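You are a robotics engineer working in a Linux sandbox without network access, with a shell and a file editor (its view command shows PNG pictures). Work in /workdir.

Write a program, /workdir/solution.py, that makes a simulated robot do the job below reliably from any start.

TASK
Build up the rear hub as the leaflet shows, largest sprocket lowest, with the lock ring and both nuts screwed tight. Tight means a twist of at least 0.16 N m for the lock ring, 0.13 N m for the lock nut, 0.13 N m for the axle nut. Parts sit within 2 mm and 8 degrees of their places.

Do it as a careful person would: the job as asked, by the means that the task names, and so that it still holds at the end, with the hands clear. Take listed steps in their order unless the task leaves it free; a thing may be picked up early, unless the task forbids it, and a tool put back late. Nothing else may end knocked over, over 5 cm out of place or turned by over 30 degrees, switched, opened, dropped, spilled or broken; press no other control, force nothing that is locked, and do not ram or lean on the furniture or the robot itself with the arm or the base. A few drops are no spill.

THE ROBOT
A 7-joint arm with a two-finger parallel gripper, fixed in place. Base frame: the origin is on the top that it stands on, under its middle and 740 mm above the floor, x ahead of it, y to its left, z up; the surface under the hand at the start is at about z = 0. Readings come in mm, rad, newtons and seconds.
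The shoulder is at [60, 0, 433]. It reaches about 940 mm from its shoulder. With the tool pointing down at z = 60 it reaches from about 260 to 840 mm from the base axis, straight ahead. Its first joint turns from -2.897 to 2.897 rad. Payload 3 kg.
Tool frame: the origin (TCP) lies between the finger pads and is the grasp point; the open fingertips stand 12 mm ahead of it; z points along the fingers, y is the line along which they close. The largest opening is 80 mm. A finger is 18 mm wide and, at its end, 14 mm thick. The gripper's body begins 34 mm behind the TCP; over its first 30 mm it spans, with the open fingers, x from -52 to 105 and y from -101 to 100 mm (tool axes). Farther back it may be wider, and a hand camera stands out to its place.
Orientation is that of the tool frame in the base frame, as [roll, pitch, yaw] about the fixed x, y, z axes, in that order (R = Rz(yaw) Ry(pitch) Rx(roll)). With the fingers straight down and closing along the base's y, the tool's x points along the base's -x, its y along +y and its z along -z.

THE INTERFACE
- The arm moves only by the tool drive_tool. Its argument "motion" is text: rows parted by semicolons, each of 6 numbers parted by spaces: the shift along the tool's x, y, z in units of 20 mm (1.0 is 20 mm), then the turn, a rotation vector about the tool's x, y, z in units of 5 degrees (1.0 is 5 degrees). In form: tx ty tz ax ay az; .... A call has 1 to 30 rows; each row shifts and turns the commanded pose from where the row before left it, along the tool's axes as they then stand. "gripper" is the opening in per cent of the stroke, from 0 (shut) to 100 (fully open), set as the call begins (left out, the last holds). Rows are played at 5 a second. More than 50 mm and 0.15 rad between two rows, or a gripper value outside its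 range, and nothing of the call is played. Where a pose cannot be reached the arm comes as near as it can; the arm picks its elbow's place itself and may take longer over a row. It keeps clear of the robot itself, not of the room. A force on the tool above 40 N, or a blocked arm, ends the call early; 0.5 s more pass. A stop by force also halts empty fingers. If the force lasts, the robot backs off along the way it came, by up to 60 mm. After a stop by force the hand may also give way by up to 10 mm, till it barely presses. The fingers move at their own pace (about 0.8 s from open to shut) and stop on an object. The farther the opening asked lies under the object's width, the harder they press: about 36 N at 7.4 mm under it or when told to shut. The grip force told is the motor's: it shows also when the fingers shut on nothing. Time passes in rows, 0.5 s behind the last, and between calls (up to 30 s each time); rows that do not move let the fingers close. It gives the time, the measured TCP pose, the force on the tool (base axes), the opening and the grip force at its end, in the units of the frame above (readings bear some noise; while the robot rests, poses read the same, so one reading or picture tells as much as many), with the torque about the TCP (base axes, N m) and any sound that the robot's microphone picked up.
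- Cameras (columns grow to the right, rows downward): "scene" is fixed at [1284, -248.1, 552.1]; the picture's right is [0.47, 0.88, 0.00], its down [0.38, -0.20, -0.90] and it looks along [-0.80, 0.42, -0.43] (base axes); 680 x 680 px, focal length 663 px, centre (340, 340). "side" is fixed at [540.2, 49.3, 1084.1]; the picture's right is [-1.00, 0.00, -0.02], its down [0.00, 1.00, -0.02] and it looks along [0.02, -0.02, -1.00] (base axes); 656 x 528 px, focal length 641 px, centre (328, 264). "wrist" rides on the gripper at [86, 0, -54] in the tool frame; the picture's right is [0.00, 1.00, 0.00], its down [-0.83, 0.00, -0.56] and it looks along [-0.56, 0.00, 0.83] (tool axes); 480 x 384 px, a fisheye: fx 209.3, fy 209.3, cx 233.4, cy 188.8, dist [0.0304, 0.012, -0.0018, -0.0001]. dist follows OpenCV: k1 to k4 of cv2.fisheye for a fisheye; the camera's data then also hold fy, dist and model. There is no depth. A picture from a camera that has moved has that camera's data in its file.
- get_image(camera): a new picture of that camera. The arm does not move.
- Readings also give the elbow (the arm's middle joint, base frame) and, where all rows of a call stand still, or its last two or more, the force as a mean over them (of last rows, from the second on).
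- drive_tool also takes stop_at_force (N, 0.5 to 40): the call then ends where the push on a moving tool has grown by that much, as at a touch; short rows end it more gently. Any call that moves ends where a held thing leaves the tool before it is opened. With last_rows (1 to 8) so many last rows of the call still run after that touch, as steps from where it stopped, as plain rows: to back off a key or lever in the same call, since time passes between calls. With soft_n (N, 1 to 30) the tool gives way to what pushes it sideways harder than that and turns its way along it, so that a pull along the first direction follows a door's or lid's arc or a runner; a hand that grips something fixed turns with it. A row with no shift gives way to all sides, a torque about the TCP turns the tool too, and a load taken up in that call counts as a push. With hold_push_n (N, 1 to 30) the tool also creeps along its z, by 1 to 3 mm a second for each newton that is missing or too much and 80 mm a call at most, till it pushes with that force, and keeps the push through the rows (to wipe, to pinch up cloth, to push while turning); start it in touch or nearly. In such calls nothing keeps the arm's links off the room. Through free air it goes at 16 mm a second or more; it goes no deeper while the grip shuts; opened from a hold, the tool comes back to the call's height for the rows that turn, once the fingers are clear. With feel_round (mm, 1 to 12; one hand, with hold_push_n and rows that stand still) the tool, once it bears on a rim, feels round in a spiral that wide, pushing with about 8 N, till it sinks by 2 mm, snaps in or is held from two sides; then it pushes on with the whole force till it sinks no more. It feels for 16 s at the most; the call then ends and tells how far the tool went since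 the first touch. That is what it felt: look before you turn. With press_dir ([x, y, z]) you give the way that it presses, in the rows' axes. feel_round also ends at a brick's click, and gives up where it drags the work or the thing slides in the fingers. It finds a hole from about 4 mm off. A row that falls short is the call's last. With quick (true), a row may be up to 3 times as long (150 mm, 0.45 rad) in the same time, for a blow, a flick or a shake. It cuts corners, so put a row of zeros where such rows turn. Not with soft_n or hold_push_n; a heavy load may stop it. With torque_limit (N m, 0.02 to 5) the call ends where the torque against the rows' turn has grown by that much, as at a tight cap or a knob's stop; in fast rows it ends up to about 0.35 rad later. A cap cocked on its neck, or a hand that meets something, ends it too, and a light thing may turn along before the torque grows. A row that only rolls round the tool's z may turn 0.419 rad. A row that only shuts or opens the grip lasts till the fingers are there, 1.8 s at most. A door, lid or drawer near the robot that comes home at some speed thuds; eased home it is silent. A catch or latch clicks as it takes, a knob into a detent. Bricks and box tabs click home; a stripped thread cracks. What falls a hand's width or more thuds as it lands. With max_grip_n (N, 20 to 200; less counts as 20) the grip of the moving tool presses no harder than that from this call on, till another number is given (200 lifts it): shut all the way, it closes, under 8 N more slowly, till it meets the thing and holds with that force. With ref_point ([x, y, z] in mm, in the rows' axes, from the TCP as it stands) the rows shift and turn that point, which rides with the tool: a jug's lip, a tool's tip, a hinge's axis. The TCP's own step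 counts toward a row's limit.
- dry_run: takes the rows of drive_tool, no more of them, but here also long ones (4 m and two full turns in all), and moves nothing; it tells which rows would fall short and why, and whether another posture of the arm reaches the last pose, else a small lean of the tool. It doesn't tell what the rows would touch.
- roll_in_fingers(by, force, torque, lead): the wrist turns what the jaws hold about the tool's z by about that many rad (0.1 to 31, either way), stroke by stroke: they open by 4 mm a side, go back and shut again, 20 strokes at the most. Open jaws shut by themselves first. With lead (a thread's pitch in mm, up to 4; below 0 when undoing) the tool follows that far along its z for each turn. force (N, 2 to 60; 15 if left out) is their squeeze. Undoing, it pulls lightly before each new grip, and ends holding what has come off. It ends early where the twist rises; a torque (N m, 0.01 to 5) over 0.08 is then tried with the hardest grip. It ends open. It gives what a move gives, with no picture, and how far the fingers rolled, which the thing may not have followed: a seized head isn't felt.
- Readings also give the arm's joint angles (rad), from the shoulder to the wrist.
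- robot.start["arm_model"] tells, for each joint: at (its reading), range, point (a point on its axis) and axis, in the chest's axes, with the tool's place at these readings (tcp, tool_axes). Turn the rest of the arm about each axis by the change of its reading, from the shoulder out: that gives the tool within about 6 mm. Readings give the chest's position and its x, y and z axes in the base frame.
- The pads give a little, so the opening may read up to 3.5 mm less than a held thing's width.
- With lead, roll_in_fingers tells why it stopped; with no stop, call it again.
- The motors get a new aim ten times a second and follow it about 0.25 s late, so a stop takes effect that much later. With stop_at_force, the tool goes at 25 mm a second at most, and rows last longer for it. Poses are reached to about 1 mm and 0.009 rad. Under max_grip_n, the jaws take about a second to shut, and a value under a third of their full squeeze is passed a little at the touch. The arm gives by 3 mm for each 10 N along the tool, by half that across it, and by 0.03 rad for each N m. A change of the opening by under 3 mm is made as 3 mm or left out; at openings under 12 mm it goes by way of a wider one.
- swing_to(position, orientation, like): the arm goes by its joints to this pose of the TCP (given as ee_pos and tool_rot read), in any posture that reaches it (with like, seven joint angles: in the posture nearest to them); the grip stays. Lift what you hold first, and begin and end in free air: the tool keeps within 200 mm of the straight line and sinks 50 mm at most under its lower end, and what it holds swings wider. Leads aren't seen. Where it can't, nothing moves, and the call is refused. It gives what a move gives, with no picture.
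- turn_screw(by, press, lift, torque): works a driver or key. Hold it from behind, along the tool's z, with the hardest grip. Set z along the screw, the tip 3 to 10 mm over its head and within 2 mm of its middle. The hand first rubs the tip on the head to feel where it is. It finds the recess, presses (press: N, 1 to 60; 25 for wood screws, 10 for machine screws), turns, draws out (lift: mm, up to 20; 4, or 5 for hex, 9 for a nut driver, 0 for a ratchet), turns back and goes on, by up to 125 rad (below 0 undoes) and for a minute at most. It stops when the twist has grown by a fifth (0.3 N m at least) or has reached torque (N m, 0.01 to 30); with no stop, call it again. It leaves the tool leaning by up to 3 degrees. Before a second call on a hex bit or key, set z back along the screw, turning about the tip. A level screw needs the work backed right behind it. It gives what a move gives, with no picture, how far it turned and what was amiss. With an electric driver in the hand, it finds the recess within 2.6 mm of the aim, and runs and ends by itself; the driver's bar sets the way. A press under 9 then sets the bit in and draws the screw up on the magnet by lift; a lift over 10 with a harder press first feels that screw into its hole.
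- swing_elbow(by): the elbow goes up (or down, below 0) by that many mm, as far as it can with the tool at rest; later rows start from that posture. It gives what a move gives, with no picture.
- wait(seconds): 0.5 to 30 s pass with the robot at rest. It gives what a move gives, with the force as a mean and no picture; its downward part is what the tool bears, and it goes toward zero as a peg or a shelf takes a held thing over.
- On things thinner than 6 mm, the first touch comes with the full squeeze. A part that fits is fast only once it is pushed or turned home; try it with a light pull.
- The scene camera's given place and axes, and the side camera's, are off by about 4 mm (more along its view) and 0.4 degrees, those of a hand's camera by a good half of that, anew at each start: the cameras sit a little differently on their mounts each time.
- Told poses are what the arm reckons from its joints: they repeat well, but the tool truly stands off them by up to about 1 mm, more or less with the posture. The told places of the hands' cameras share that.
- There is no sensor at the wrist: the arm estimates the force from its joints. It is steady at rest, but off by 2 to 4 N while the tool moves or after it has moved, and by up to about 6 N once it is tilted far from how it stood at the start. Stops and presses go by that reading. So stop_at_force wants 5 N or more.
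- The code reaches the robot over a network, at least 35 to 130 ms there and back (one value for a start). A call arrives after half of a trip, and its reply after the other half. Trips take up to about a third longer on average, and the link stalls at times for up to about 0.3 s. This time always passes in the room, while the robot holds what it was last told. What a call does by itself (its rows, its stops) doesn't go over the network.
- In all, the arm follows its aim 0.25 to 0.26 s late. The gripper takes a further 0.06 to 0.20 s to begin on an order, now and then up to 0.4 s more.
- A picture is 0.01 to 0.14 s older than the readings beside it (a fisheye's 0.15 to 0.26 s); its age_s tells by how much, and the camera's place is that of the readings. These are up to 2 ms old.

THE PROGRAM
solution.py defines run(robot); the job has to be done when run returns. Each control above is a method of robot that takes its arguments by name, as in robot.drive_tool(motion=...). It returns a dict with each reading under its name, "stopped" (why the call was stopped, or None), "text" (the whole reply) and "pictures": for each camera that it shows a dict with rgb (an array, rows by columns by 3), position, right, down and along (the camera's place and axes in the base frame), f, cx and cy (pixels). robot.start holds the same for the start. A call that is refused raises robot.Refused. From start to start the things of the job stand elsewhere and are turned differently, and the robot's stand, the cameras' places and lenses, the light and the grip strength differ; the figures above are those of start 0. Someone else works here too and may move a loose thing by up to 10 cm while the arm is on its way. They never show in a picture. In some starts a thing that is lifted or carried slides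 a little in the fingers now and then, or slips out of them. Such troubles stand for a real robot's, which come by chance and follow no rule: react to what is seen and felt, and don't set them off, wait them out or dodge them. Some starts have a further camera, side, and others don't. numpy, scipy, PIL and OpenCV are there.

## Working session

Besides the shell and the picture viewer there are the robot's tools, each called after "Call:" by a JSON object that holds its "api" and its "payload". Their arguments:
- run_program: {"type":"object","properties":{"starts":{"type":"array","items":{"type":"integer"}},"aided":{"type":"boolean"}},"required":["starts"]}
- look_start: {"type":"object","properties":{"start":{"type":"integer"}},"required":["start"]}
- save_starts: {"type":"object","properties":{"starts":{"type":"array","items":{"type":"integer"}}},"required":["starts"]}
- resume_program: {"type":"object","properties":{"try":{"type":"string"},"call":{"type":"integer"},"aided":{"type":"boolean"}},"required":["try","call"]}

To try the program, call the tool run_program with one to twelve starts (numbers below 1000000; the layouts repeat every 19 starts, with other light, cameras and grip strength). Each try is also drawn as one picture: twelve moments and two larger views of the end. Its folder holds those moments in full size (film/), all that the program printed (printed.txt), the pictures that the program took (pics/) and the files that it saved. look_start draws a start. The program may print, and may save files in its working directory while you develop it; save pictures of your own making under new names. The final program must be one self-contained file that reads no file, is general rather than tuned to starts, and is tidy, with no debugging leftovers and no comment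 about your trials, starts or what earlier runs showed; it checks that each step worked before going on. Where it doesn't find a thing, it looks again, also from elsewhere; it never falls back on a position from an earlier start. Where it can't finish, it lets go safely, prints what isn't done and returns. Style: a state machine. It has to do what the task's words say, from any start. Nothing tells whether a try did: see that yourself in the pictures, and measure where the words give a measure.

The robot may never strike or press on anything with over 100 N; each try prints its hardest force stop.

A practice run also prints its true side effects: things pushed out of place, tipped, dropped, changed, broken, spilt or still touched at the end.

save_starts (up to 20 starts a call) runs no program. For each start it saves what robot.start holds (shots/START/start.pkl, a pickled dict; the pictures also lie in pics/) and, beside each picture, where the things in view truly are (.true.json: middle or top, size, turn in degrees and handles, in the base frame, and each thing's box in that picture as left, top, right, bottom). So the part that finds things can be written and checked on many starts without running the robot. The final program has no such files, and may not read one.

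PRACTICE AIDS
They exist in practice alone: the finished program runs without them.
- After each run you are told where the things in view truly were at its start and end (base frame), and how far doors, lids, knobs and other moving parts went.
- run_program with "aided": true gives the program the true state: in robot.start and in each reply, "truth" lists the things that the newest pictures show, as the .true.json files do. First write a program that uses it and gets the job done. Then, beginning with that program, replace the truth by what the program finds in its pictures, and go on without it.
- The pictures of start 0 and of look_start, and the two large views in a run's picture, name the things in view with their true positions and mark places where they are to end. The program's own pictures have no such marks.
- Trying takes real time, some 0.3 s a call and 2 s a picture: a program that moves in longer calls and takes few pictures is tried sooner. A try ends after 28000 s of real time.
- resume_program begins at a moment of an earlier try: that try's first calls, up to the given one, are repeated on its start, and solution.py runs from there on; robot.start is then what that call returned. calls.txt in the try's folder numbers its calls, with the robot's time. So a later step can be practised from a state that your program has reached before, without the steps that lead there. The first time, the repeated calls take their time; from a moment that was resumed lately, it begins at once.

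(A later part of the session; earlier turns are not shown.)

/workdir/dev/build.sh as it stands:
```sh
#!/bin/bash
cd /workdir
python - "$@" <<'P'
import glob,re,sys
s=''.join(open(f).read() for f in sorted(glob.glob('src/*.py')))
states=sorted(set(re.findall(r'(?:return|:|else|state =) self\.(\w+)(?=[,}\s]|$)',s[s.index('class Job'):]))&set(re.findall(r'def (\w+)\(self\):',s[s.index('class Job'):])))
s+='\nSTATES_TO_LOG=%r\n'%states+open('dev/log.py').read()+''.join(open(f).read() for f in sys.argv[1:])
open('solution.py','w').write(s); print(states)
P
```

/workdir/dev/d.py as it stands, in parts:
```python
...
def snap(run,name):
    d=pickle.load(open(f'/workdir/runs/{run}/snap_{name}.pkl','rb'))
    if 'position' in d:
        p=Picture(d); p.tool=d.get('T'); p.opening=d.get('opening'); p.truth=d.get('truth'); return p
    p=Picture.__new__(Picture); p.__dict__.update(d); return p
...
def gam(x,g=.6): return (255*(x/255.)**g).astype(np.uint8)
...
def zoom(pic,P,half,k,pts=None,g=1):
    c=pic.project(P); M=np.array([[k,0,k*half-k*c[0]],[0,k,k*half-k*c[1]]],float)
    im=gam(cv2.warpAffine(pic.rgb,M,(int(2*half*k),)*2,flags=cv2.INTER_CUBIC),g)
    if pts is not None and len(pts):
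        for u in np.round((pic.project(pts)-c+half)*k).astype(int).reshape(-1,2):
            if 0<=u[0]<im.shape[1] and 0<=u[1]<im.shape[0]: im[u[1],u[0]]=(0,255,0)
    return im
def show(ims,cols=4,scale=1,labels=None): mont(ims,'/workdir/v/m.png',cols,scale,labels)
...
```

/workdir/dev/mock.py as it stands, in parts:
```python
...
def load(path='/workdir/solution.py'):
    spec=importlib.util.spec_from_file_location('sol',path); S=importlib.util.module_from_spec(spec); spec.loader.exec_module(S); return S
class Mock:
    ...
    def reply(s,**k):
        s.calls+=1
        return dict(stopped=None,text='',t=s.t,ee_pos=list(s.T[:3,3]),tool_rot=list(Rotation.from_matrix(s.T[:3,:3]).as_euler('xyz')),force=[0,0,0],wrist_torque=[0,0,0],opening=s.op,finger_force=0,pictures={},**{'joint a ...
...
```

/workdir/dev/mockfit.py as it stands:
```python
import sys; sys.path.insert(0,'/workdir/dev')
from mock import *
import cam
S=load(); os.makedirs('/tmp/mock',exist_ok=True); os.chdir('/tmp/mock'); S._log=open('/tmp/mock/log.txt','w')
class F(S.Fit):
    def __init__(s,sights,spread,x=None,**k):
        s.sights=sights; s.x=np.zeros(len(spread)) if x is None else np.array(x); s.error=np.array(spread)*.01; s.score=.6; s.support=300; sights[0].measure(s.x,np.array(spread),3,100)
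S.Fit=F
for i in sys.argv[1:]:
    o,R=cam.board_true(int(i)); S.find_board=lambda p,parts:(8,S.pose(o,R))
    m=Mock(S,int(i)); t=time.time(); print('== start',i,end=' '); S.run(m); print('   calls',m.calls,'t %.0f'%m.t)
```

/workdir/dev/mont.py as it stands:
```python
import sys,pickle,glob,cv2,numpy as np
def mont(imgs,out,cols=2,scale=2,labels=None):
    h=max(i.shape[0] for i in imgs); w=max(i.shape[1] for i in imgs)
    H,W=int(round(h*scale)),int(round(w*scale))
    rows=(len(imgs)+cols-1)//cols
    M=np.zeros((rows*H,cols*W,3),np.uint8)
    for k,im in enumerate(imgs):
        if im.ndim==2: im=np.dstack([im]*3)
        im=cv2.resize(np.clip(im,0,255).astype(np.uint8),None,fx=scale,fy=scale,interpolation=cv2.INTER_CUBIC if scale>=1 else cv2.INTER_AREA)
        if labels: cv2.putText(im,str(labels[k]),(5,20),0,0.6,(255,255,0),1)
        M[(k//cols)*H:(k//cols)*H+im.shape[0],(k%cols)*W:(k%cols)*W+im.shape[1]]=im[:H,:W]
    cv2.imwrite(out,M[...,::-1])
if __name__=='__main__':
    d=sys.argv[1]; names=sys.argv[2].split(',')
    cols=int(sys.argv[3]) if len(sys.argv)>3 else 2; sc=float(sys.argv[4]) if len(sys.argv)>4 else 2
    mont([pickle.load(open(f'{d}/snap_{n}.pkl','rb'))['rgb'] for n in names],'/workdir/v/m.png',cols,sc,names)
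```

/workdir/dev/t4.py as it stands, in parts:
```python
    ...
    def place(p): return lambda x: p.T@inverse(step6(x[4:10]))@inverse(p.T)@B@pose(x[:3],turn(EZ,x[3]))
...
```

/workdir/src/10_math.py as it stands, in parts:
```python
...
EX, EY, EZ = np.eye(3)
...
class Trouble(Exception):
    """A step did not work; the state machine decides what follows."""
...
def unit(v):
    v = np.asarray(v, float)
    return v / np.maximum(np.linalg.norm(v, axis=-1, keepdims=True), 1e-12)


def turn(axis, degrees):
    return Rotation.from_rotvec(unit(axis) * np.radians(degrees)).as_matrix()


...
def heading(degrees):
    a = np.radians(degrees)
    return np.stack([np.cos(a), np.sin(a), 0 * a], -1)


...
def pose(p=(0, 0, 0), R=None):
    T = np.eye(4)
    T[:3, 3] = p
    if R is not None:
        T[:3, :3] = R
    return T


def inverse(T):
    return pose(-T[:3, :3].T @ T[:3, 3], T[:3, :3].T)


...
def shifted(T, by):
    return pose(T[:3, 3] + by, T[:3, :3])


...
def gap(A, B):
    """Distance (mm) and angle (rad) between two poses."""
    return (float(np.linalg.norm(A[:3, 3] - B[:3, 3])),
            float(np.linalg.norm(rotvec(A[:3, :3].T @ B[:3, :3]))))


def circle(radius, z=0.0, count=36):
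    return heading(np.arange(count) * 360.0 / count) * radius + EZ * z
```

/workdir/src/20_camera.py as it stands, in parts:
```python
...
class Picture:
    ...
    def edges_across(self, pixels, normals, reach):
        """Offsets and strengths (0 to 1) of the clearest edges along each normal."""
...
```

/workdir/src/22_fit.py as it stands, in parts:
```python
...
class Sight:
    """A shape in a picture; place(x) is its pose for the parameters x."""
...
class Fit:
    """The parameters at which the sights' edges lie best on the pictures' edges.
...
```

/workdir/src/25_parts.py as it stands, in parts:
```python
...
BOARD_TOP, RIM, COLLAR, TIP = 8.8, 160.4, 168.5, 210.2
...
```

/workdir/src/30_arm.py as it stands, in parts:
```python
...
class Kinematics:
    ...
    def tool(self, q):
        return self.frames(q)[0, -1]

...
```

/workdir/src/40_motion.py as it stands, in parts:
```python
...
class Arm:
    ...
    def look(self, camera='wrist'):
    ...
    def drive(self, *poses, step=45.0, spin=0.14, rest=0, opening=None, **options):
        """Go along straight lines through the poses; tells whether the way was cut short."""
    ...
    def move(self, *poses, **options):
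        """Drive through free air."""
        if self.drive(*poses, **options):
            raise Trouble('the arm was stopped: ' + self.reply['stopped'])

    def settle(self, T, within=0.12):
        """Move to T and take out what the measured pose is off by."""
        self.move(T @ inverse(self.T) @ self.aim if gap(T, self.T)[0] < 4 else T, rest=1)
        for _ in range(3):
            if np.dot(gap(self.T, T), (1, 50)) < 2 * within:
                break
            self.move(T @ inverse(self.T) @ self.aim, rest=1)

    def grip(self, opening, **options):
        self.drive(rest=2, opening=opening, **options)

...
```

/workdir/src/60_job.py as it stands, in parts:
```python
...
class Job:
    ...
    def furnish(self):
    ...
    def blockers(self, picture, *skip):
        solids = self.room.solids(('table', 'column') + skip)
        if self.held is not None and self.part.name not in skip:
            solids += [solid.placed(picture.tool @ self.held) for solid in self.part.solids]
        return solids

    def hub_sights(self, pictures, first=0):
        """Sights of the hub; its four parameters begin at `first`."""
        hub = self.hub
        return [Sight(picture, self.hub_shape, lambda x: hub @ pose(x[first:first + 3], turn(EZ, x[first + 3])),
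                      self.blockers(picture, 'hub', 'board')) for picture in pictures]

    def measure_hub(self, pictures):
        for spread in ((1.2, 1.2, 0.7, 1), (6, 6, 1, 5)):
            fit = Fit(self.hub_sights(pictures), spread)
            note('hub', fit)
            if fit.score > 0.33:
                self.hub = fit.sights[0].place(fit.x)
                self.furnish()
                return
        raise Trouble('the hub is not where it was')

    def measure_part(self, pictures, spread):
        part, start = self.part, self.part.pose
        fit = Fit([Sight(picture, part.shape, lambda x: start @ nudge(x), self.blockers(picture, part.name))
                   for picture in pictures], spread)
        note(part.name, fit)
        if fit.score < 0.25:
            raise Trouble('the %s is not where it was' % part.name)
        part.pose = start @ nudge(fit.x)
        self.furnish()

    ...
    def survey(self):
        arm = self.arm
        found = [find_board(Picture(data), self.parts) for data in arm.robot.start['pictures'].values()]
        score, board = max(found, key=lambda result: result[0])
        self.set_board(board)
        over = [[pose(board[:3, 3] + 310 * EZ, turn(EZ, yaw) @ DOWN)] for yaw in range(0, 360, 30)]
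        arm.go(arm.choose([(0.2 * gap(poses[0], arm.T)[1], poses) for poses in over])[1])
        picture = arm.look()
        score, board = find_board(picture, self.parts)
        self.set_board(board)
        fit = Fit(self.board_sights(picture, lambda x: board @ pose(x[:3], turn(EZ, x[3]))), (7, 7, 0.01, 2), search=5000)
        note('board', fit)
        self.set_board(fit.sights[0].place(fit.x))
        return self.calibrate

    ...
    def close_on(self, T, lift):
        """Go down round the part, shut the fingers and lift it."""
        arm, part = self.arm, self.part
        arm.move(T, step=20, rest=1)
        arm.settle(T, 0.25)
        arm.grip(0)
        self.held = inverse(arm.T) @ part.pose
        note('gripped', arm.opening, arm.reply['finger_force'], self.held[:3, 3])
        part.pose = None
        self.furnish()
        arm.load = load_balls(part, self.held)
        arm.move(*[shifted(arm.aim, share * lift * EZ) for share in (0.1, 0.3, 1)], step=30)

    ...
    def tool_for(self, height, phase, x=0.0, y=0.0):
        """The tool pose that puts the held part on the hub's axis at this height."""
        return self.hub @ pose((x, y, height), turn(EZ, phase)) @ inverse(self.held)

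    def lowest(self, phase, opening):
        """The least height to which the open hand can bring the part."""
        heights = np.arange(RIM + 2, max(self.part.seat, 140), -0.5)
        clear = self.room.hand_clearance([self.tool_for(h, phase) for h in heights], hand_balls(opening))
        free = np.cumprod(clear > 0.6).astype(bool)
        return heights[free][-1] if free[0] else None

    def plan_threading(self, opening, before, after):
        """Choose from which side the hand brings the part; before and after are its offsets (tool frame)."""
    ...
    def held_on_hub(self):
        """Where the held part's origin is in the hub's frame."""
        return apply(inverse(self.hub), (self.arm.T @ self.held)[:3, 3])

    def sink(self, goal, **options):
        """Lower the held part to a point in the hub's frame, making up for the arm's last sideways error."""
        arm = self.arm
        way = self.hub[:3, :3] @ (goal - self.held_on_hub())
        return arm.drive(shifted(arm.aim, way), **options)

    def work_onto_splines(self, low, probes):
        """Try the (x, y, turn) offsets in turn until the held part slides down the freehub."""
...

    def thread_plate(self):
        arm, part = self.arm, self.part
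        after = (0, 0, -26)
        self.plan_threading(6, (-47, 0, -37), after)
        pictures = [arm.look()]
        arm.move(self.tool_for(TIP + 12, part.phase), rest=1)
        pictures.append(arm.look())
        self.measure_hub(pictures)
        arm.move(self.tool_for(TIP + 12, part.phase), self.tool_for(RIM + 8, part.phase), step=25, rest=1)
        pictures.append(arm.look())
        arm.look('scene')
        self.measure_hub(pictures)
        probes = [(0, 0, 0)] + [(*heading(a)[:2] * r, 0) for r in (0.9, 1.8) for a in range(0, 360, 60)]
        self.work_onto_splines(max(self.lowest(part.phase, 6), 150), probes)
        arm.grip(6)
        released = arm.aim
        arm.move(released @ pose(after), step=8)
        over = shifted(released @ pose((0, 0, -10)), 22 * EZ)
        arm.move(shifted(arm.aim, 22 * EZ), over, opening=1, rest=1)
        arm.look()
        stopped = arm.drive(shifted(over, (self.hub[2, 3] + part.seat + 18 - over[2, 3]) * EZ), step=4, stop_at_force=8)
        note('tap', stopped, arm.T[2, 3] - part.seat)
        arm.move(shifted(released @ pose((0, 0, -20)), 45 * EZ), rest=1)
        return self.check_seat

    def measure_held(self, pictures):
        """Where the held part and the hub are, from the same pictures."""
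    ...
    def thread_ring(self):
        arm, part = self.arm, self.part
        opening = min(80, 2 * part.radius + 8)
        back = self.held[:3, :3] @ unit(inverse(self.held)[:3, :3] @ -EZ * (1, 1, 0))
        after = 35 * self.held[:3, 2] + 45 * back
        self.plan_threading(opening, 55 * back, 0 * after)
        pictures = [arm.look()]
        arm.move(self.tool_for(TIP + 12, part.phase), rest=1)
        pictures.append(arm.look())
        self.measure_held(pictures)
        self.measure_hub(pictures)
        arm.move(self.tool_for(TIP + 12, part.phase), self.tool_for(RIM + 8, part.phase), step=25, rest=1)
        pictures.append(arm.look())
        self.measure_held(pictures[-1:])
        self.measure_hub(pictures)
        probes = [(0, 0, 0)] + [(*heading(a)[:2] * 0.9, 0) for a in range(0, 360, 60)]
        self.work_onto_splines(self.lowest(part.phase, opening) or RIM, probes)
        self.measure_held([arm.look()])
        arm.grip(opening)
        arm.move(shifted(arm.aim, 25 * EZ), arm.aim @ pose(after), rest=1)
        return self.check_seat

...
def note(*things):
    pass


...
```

```bash
cd /workdir; cat > dev/lg.sh <<'P'
#!/bin/bash
# lg.sh run from-pattern [lines]
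awk -v p="$2" '$0~p{f=1} f' /workdir/runs/$1/log.txt | grep -v '^  *File\|^    [^ ]\|^     *[~^]\|^     *[a-z]\|next_part\|as much as was asked' | sed 's/  */ /g; s/\[ /[/g; s/ \]/]/g; s/err\[[^]]*\] //; s/ wrist//; s/TRUE-guess/T-g/; s/ real .*//' | cut -c1-${4:-150} | head -${3:-40}
P
chmod +x dev/lg.sh; dev/lg.sh 012_start6 "take_spacer spacer 4" 100
```

```text
 467.6 c364 == take_spacer spacer 4
 482.0 c372 pic 63 T-g [0.24 0.76 0.48] z 27 yaw 180 (guess -179.9) tilt 0 
 482.0 c372 spacer 4 x[-0.74 0.49 -0.68 0.22 0.02 -0.] score 0.83 sup 260 #58
 489.2 c378 gripped 39.60 36.50 [-3.28 -0.03 5.08] 
 490.5 c379 == thread_ring spacer 4
 499.8 c385 pic 64 T-g [0.33 0.64 1.17] z 224 yaw 178 (guess 178.7) tilt 0 
 501.2 c387 pic 65 T-g [-0.07 1.24 1.07] z 224 yaw 178 (guess 178.7) tilt 0 
 501.2 c387 held x[-0.68 -0.86 -0.9 -0.31 -2.74 -0.] score 0.76 sup 554 #59
 501.2 c387 hub x[-0.55 0.02 -0.09 -0.] score 0.39 sup 150 #60
 503.8 c389 pic 66 T-g [-1.46 0.23 2.21] z 171 yaw 178 (guess 178.7) tilt 3 
 503.8 c389 held x[0.03 0.11 0.17 -0.83 0.18 0.] score 0.79 sup 264 #61
 503.8 c389 hub x[-0.25 -0.03 0.21 0.] score 0.37 sup 225 #62
 508.6 c393 probe 0 0 0 low 155.40 [0.22 0.47 164.93] [-0.27 0.16 163.73] [0.14 -0.13 163.23] 
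 510.4 c394 -> False [0.04 -0.34 154.93] [0.8, -4.5, 3.2] 
 510.4 c395 pic 67 T-g [-0.72 0.61 2.33] z 158 yaw 178 (guess 178.7) tilt 3 
 510.4 c395 held x[0. 0.01 0.26 0.42 -0.97 0.] score 0.87 sup 178 #63
 513.9 c397 == check_seat spacer 4
 513.9 c398 pic 68 T-g [-0.76 0.95 -1.] z 147 yaw 178 (guess 178.6) tilt 0 
 513.9 c398 hub x[0.43 -0.04 0.44 -0.] score 0.33 sup 73 #64
 513.9 c398 seat x[-0.22 0.38 -1.16 -0.24 -0.13 -0.] score 0.83 sup 89 [0.83 0.82 0.72 0.57 0.56 0.48] #65
 513.9 c398 == take_cog 16 tooth sprocket
 523.3 c404 pic 69 T-g [0.51 -0.04 -0.16] z 43 yaw 180 (guess -179.9) tilt 90 
 523.3 c404 16 tooth sprocket x[-0.69 -0.51 -0.86 -0.35 -0.15 0.18] score 0.52 sup 247 #66
 531.0 c410 gripped 67.10 36.40 [-2.91 0.77 3.28] 
 532.4 c411 == thread_ring 16 tooth sprocket
 536.5 c413 pic 70 T-g [-0.46 -0.4 1.13] z 225 yaw -141 (guess -141.1) tilt 1 
 537.9 c415 pic 71 T-g [-0.46 -0.9 0.93] z 225 yaw -141 (guess -141.2) tilt 1 
 537.9 c415 held x[1.57 -0.48 1.3 0.04 0.45 -0.05] score 0.53 sup 562 #67
 537.9 c415 hub x[0.14 0.5 0.19 0.17] score 0.43 sup 115 #68
 540.5 c417 pic 72 T-g [1.68 -0.06 0.13] z 170 yaw -141 (guess -141.2) tilt 1 
 540.5 c417 held x[0.14 -0.07 -0.85 0.38 -0.21 0.05] score 0.53 sup 254 #69
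 540.5 c417 hub x[-0.06 -0.13 0.87 -0.01] score 0.40 sup 194 #70
 545.5 c421 probe 0 0 0 low 154.90 [-0.41 0.36 165.99] [0.1 -0.33 162.99] [0.2 -0.32 162.99] 
 547.4 c422 -> True [-0. -0.44 157.89] [0.0, 3.3, -0.6] 
 549.9 c424 -> True [0.4 -0.43 157.59] [0.2, 3.5, -0.5] 
 554.2 c428 probe 0.90 0.00 0 low 154.90 [0.88 0.49 165.49] [0.99 0.39 163.29] [0.92 -1.01 163.39] 
 556.3 c429 -> True [0.91 -1.01 157.29] [-0.9, 4.9, -0.3] 
 558.7 c431 -> True [1.01 -1.01 157.19] [-0.9, 4.9, -0.5] 
 563.0 c435 probe 0.45 0.78 0 low 154.90 [0.88 0.79 165.5] [0.36 1.48 163.3] [0.09 0.07 163.5] 
 565.0 c436 -> True [-0.11 -0.04 157.9] [-1.7, 4.8, -1.3] 
 567.3 c438 -> True [-0.11 -0.04 157.9] [-1.8, 4.4, -1.2] 
 571.8 c442 probe -0.45 0.78 0 low 154.90 [-0.24 1.56 165.3] [-0.82 0.34 163.9] [-0.62 0.45 162.5] 
 573.6 c443 -> True [-0.14 1.27 158.69] [-1.2, 3.4, -1.2] 
 576.1 c445 -> True [-0.24 1.76 158.8] [-1.0, 4.0, -1.4] 
 580.4 c449 probe -0.90 0.00 0 low 154.90 [-0.93 1.15 165.39] [-0.9 -0.35 163.19] [-0.9 -0.35 163.29] 
 582.3 c450 -> True [-0.7 -0.35 158.09] [-1.0, 2.7, -0.4] 
 584.6 c452 -> True [-0.4 -0.34 157.89] [-1.3, 3.3, -0.8] 
 589.0 c456 probe -0.45 -0.78 0 low 154.90 [-0.7 -0.24 165.29] [0.11 -0.93 163.09] [-0.4 -0.14 163.09] 
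 591.1 c457 -> True [-0.41 -0.04 157.89] [-1.1, 3.6, -1.2] 
 593.5 c459 -> True [-0.51 -0.15 157.79] [-1.2, 3.7, -1.0] 
 597.9 c463 probe 0.45 -0.78 0 low 154.90 [0.7 -0.41 165.69] [0.7 -0.21 163.09] [0.02 -1.03 162.99] 
 599.9 c464 -> True [0.61 -0.72 157.59] [-0.1, 2.4, -0.9] 
 602.4 c466 -> True [0.81 -0.62 157.5] [0.3, 2.7, -0.7] 
 602.4 c466 Traceback (most recent call last):
<run_path>.Trouble: the 16 tooth sprocket does not go on
 
 602.4 c467 pic 73 T-g [1.55 -0.36 1.26] z 161 yaw -141 (guess -141.2) tilt 4 
 602.4 c468 pic 74 scene T-g [1.55 -0.36 1.26] z 161 yaw -141 (guess -141.2) tilt 4 
```

```bash
cd /workdir; cat >> dev/d.py <<'P'
def fitview(run,nums,which=-1,half=None,size=400,g=.7,centre=None):
    """overlay of logged fits (same picture) """
    sets=[pickle.load(open(f'/workdir/runs/{run}/fit_{n:04d}.pkl','rb'))[which] for n in nums]
    pic=snap(run,sets[0][0]); pix=np.vstack([s[1][0] for s in sets]); n=np.vstack([s[1][1] for s in sets])
    p0=sets[0][1][0]
    c=(p0.min(0)+p0.max(0))/2 if centre is None else np.array(centre,float); h=half or (p0.max(0)-p0.min(0)).max()/2+6; k=size/2/h
    im=gam(cv2.warpAffine(pic.rgb,np.array([[k,0,k*h-k*c[0]],[0,k,k*h-k*c[1]]],float),(size,size),flags=cv2.INTER_CUBIC),g)
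    off,st=pic.edges_across(pix,n,3); near=(st*np.exp(-.5*(off/.7)**2)).max(1)
    for u,w in zip(np.round((pix-c+h)*k).astype(int),near):
        if 0<=u[0]<size and 0<=u[1]<size: cv2.circle(im,tuple(map(int,u)),size//500,(0,255,0) if w>.35 else (255,0,255),-1)
    return im
P
python - <<'P'
exec(open('dev/d.py').read())
r='012_start6'
p=snap(r,73)
show([fitview(r,[69,70],size=520),zoom(p,(p.tool@p.held)[:3,3],65,4,g=.6)],2)
P
dev/lg.sh 012_start4 "take_cog 18" 8;  dev/lg.sh 012_start0 "thread_plate 21" 30
```

```text
 425.0 c358 == take_cog 18 tooth sprocket
 434.6 c365 pic 56 T-g [0.76 0.32 -0.2] z 47 yaw 135 (guess 135.1) tilt 90 
 434.6 c365 18 tooth sprocket x[-0.8 0.31 0.1 0.11 -0.27 -0.04] score 0.48 sup 254 #47
 438.9 c368 gripped 75.30 31.90 [-2.54 0.27 3.39] 
 438.9 c369 drive_tool stopped in row 4: the held thing left the tool; the commanded pose is now the measured one [] 
 440.2 c369 Traceback (most recent call last):
<run_path>.Trouble: the arm was stopped: stopped in row 4: the held thing left the tool; the commanded pose is now the measured one
 
 298.2 c254 == thread_plate 21 tooth sprocket
 305.2 c259 pic 44 T-g [-2.23 -1.05 -0.39] z 222 yaw 80 (guess 80.2) tilt 0 
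 306.4 c261 pic 45 T-g [-2.03 -1.05 -0.69] z 222 yaw 80 (guess 80.2) tilt 0 
 306.4 c261 hub x[-1.69 -0.63 0.39 0.6] score 0.52 sup 341 #35
 308.4 c263 pic 46 T-g [-1.91 -0.97 -0.41] z 169 yaw 80 (guess 80.6) tilt 0 
 308.4 c264 pic 47 scene T-g [-1.91 -0.97 -0.41] z 169 yaw 80 (guess 80.6) tilt 0 
 308.4 c264 hub x[0.18 -0.11 0.05 -0.52] score 0.54 sup 569 #36
 312.8 c268 probe 0 0 0 low 157.90 [-0.09 0.21 165.18] [-0.29 -0.19 163.08] [-0.29 -0.09 163.18] 
 314.4 c269 -> True [-0.19 -0.09 161.03] [1.4, 1.5, 2.5] 
 316.8 c271 -> True [0.93 0.04 160.98] [0.8, 1.3, 2.7] 
 320.7 c275 probe 0.90 0.00 0 low 157.90 [0.63 0.04 165.36] [0.43 0.14 163.26] [1.43 -0.16 163.16] 
 322.2 c276 -> True [1.53 -0.26 161.05] [1.4, 2.1, 4.3] 
 324.4 c278 -> True [1.63 -0.36 161.05] [1.7, 1.9, 3.6] 
 328.4 c282 probe 0.45 0.78 0 low 157.90 [0.53 0.44 165.36] [0.43 0.44 162.96] [-0.06 1.54 163.16] 
 329.8 c283 -> False [0.31 1.61 160.34] [1.1, 2.4, 5.6] 
 333.8 c287 pic 48 T-g [6.6 -6.91 -20.07] z 161 yaw 80 (guess 80.1) tilt 3 
 335.6 c288 tap False 19.40 
 336.8 c289 == check_seat 21 tooth sprocket
 336.8 c290 pic 49 T-g [-3.97 1.73 17.27] z 158 yaw 79 (guess 0.1) tilt 29 
 336.8 c290 hub x[0.09 0.01 0.1 -0.14] score 0.56 sup 227 #37
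 336.8 c290 seat x[0.01 0.04 -0.09 -7. 4.65 0.18] score 0.16 sup 42 [0.14 0.14 0.16 0.15 0.13 0.12 0.13 0.14 0.14] #38
 336.8 c290 Traceback (most recent call last):
<run_path>.Trouble: the 21 tooth sprocket is not on the hub
 
 336.8 c291 pic 50 T-g [-3.97 1.73 17.27] z 158 yaw 79 (guess 0.1) tilt 29 
 336.8 c292 pic 51 scene T-g [-3.97 1.73 17.27] z 158 yaw 79 (guess 0.1) tilt 29 
```

View /workdir/v/m.png

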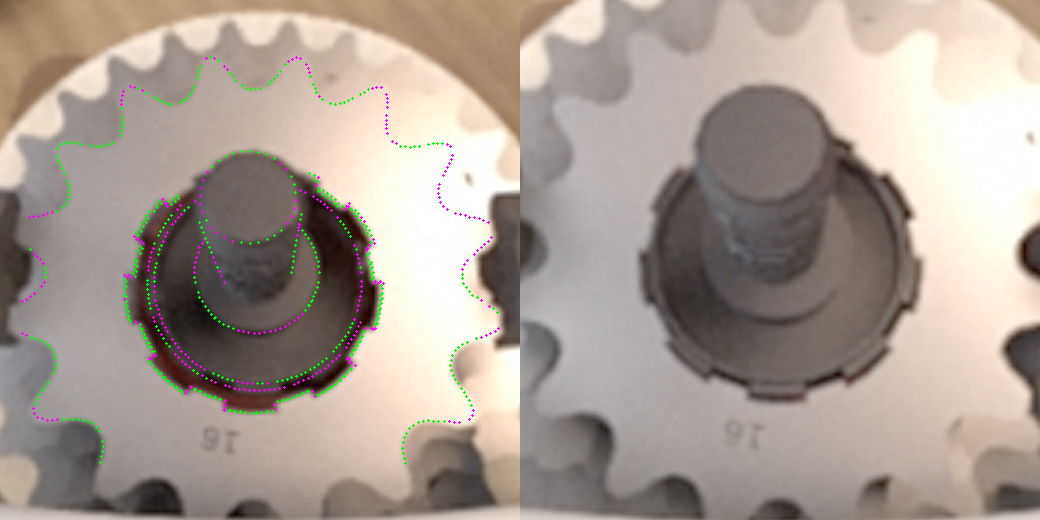

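```bash
cd /workdir; cat > dev/ins.py <<'P'
import sys,re,glob
for run in sys.argv[1:]:
  for f in sorted(glob.glob(f'/workdir/runs/{run}*/log.txt')):
    print(f.split('/')[-2]); cur=None
    for l in open(f):
        m=re.search(r'== (thread_\w+|press_down|check_seat) (.*?) real',l)
        if m:
            if m[1].startswith('thread'): print('\n  ' if cur else '  ',m[2].replace(' tooth sprocket','T'),end=': '); cur=1
            elif m[1]=='press_down': print('PRESS',end=' ')
        if ' probe ' in l: print('|',end='')
        m=re.search(r'-> (\w+) \[(.*?)\]',l)
        if m: print('%.1f%s'%(float(m[2].split()[2]),'' if m[1]=='True' else '!'),end=' ')
    print()
P
python dev/ins.py 012 | grep -v spacer; grep -h " hub x" runs/012_start10/log.txt | awk '{print $(NF-3),$(NF-1)}' | tr '\n' ';'
```

```text
012_start0
   spoke guard: |149.6! 
   28T: |161.9 |162.1 |158.9 151.2! 
   24T: |161.6 161.2 |161.5 161.5 |156.4! 
   21T: |161.0 161.0 |161.1 161.1 |160.3! 
012_start10
   spoke guard: |149.3! 
   28T: |152.4! 
   24T: |157.4! 
   21T: |161.8 |161.8 |161.5 161.7 |161.6 159.9 157.7! 
012_start17
   spoke guard: |149.9! 
   28T: |161.2 161.3 |161.1 161.0 |150.6! 
   24T: |156.9! 
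012_start4
   spoke guard: |161.4 161.5 |161.6 161.7 |161.3 161.4 |161.5 161.3 |161.5 161.3 |149.5! 
   28T: |159.9 150.6! 
   24T: |161.4 161.0 |161.5 161.4 |160.4 159.4 159.3 |161.4 161.3 |161.2 161.4 |158.5 156.1! 
   21T: |161.6 161.4 |159.8 157.7! 
012_start6
   spoke guard: |160.3 150.5! 
   28T: |161.0 160.5 |151.2! 
   24T: |162.0 |161.8 |162.0 |162.1 |161.9 |161.7 161.6 |158.0! 
   21T: |162.0 |160.1 157.6! 
   18T: |160.6 160.3 |157.3 154.5! 
   16T: |157.9 157.6 |157.3 157.2 |157.9 157.9 |158.7 158.8 |158.1 157.9 |157.9 157.8 |157.6 157.5 
0.59 731;0.57 1035;0.60 275;0.56 400;0.54 630;0.56 247;0.41 162;0.39 242;0.37 87;0.54 361;0.53 557;0.54 224;0.36 122;0.34 200;0.35 83;0.51 319;0.50 514;0.50 208;0.33 113;0.32 188;0.32 188;
```

```bash
cd /workdir; python - <<'P'
exec(open('dev/d.py').read())
r='012_start4'
a,b=snap(r,56),snap(r,57)
c=snap('012_start6',58)
print(c.part)
ims=[gam(a.rgb,.7),gam(b.rgb,.7),gam(c.rgb,.7)]
show(ims,3)
print(b.held, b.opening, c.held)
P
grep -n "take_cog 18" -A8 runs/012_start6/log.txt | cut -c1-140; tail -5 runs/012_start4/calls.txt | cut -c1-250
```

```text
18 tooth sprocket
[[-0.06 -0.34  0.94 -2.54]
 [-0.98  0.17 -0.    0.27]
 [-0.16 -0.93 -0.34  3.39]
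 [ 0.    0.    0.    1.  ]] 25.5 [[-0.06 -0.33  0.94 -2.3 ]
 [-0.98  0.17  0.    0.16]
 [-0.16 -0.93 -0.34  3.35]
 [ 0.    0.    0.    1.  ]]
197: 414.6 c321 == take_cog 18 tooth sprocket real 626 cpu 45 
198- 424.6 c328   pic 57 wrist TRUE-guess [ 0.43  0.19 -0.18] z 47 yaw 180 (guess -179.9) tilt 90 
199- 424.6 c328 18 tooth sprocket x[-0.84 -0.36 -0.31  0.12 -0.22 -0.03] err[0.07 0.16 0.23 0.36 0.33 0.17] score 0.44 sup 234  #50
200- 432.2 c334 gripped 75.10 37.30 [-2.3   0.16  3.35] 
201- 433.7 c335 == thread_ring 18 tooth sprocket real 651 cpu 45 
202- 443.4 c342   pic 58 wrist TRUE-guess [ 0.18 -0.38 -2.21] z 221 yaw -143 (guess -141.7) tilt 2 
203- 444.8 c344   pic 59 wrist TRUE-guess [-0.22 -0.78 -1.81] z 221 yaw -143 (guess -141.7) tilt 2 
204- 444.8 c344 held x[ 0.77 -0.54 -1.65  2.32  0.05 -1.56] err[0.04 0.04 0.13 0.3  0.33 0.08] score 0.55 sup 554  #51
205- 444.8 c344 hub x[ 0.93 -0.41 -0.26 -0.  ] err[0.14 0.19 0.5  1.  ] score 0.39 sup 71  #52
367 437.2 s drive_tool
368 438.9 s drive_tool
369 440.2 s drive_tool
370 440.3 s get_image
371 440.4 s get_image
```

View /workdir/v/m.png

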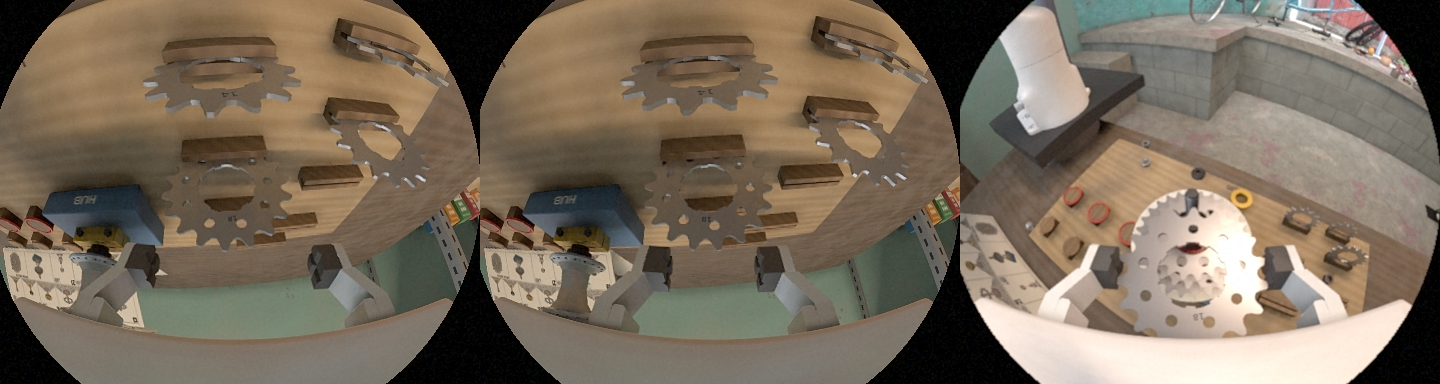

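```bash
cd /workdir; cat > dev/ed.py <<'P'
def sub(f,a,b):
    f='/workdir/'+f; s=open(f).read(); assert a in s,(f,a); open(f,'w').write(s.replace(a,b,1))
def cut(f,a,b,new):
    f='/workdir/'+f; s=open(f).read(); i=s.index(a); k=s.index(b,i); open(f,'w').write(s[:i]+new+s[k:])
P
python - <<'P'
exec(open('dev/ed.py').read())
cut('src/40_motion.py',"    def settle(self","    def grip(",'''    def settle(self, T, within=0.2, run_up=5 * EZ):
        """Come down to T, and again with the error taken out: the joints' friction repeats itself."""
        aim = T
        for _ in range(4):
            self.move(shifted(aim, run_up), shifted(aim, run_up / 2), aim, rest=1)
            note('settle', self.T[:3, 3] - T[:3, 3], np.degrees(gap(self.T, T)[1]))
            if np.linalg.norm(np.cross(self.T[:3, 3] - T[:3, 3], unit(run_up))) < within:
                break
            aim = T @ inverse(self.T) @ aim

''')
f='src/60_job.py'
cut(f,"    def hub_sights(","    def measure_part(",'''    def measure_hub(self, pictures):
        """The hub stands loose on the board: find where it is now."""
        hub, fits = shifted(self.hub, -self.hub[2, 3] * EZ), []
        sights = [Sight(picture, self.hub_shape, lambda x: hub @ pose(x[:3], turn(EZ, x[3])),
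                        self.blockers(picture, 'hub', 'board')) for picture in pictures]
        for spread in ((1.2, 1.2, 0.4, 0.5), (5, 5, 0.4, 4)):
            fits.append(Fit(sights, spread))
            note('hub', fits[-1])
            if fits[-1].score > 0.42:
                break
        fit = fits[-1] if fits[-1].score > 1.15 * fits[0].score else fits[0]
        if fit.score < 0.22:
            raise Trouble('the hub is not where it was')
        self.hub = sights[0].place(fit.x)
        self.furnish()

''')
sub(f,"""        arm.move(T, step=20, rest=1)
        arm.settle(T, 0.25)""","""        arm.settle(T, 0.35)""")
cut(f,"    def sink(self","    def thread_plate(",'''    def work_onto_splines(self, low):
        """Push the held part down the freehub; where it catches, circle and twist it under a light load."""
        arm, part = self.arm, self.part
        arm.settle(self.tool_for(RIM + 3, part.phase))
        slack = arm.aim @ inverse(arm.T)
        x = y = 0.0
        for size in (1.0, 1.4, 1.4, 1.9, 1.9, 2.5, 2.5, None):
            here = self.held_on_hub()
            stopped = arm.drive(shifted(arm.aim, (low - here[2] - 0.5) * EZ), step=1.5, stop_at_force=6)
            here = self.held_on_hub()
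            note('   ->', stopped, here, 'low', low, arm.reply['force'])
            if here[2] < low + 0.8 or here[2] < 154:
                return
            if size is None:
                break
            if here[2] < RIM - 1.8:
                x, y, size = here[0], here[1], 0.5
            spiral = [(*heading(40 * i)[:2] * size * min(1, i / 12), 0) for i in range(1, 20)]
            twists = [(0, 0, share * (1.5 + size)) for share in (0.5, 1, 0.5, 0, -0.5, -1, -0.5, 0)] if part.teeth else [(0, 0, 0)]
            arm.drive(*[slack @ self.tool_for(here[2] - 1.0, part.phase + spin, x + dx, y + dy)
                        for dx, dy, spin in spiral + twists], stop_at_force=12)
            note('   wiggle', self.held_on_hub(), arm.reply['force'], arm.opening)
        if here[2] > 156.5:
            raise Trouble('the %s does not go on' % part.name)

''')
cut(f,"        probes = [(0, 0, 0)] + [(*heading(a)[:2] * r","        released = arm.aim","""        self.work_onto_splines(max(self.lowest(part.phase, 1.8), 150))
        arm.grip(5.5)
""")
cut(f,"        probes = [(0, 0, 0)] + [(*heading(a)[:2] * 0.9","        self.measure_held([arm.look()])","""        self.work_onto_splines(self.lowest(part.phase, opening) or RIM)
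""")
sub(f,"after = 35 * self.held[:3, 2] + 45 * back","after = 30 * self.held[:3, 2] + 75 * back")
sub(f,"self.plan_threading(6, (-47","self.plan_threading(1.8, (-47")
sub(f,"""        arm.look()
        stopped = arm.drive(shifted(over""","""        stopped = arm.drive(shifted(over""")
sub(f,"""        arm.look('scene')\n""","")
sub('dev/ins.py',"' probe ' in l","' wiggle ' in l")
P
dev/build.sh; time python dev/mockfit.py 6
```

```text
['calibrate', 'check_seat', 'next_part', 'pinch_plate', 'press_down', 'survey', 'take_cog', 'take_spacer', 'thread_plate', 'thread_ring']
== start 6 stack 14 real 43
   calls 310 t 465
real	0m43.727s
user	0m43.255s
sys	0m0.512s
```

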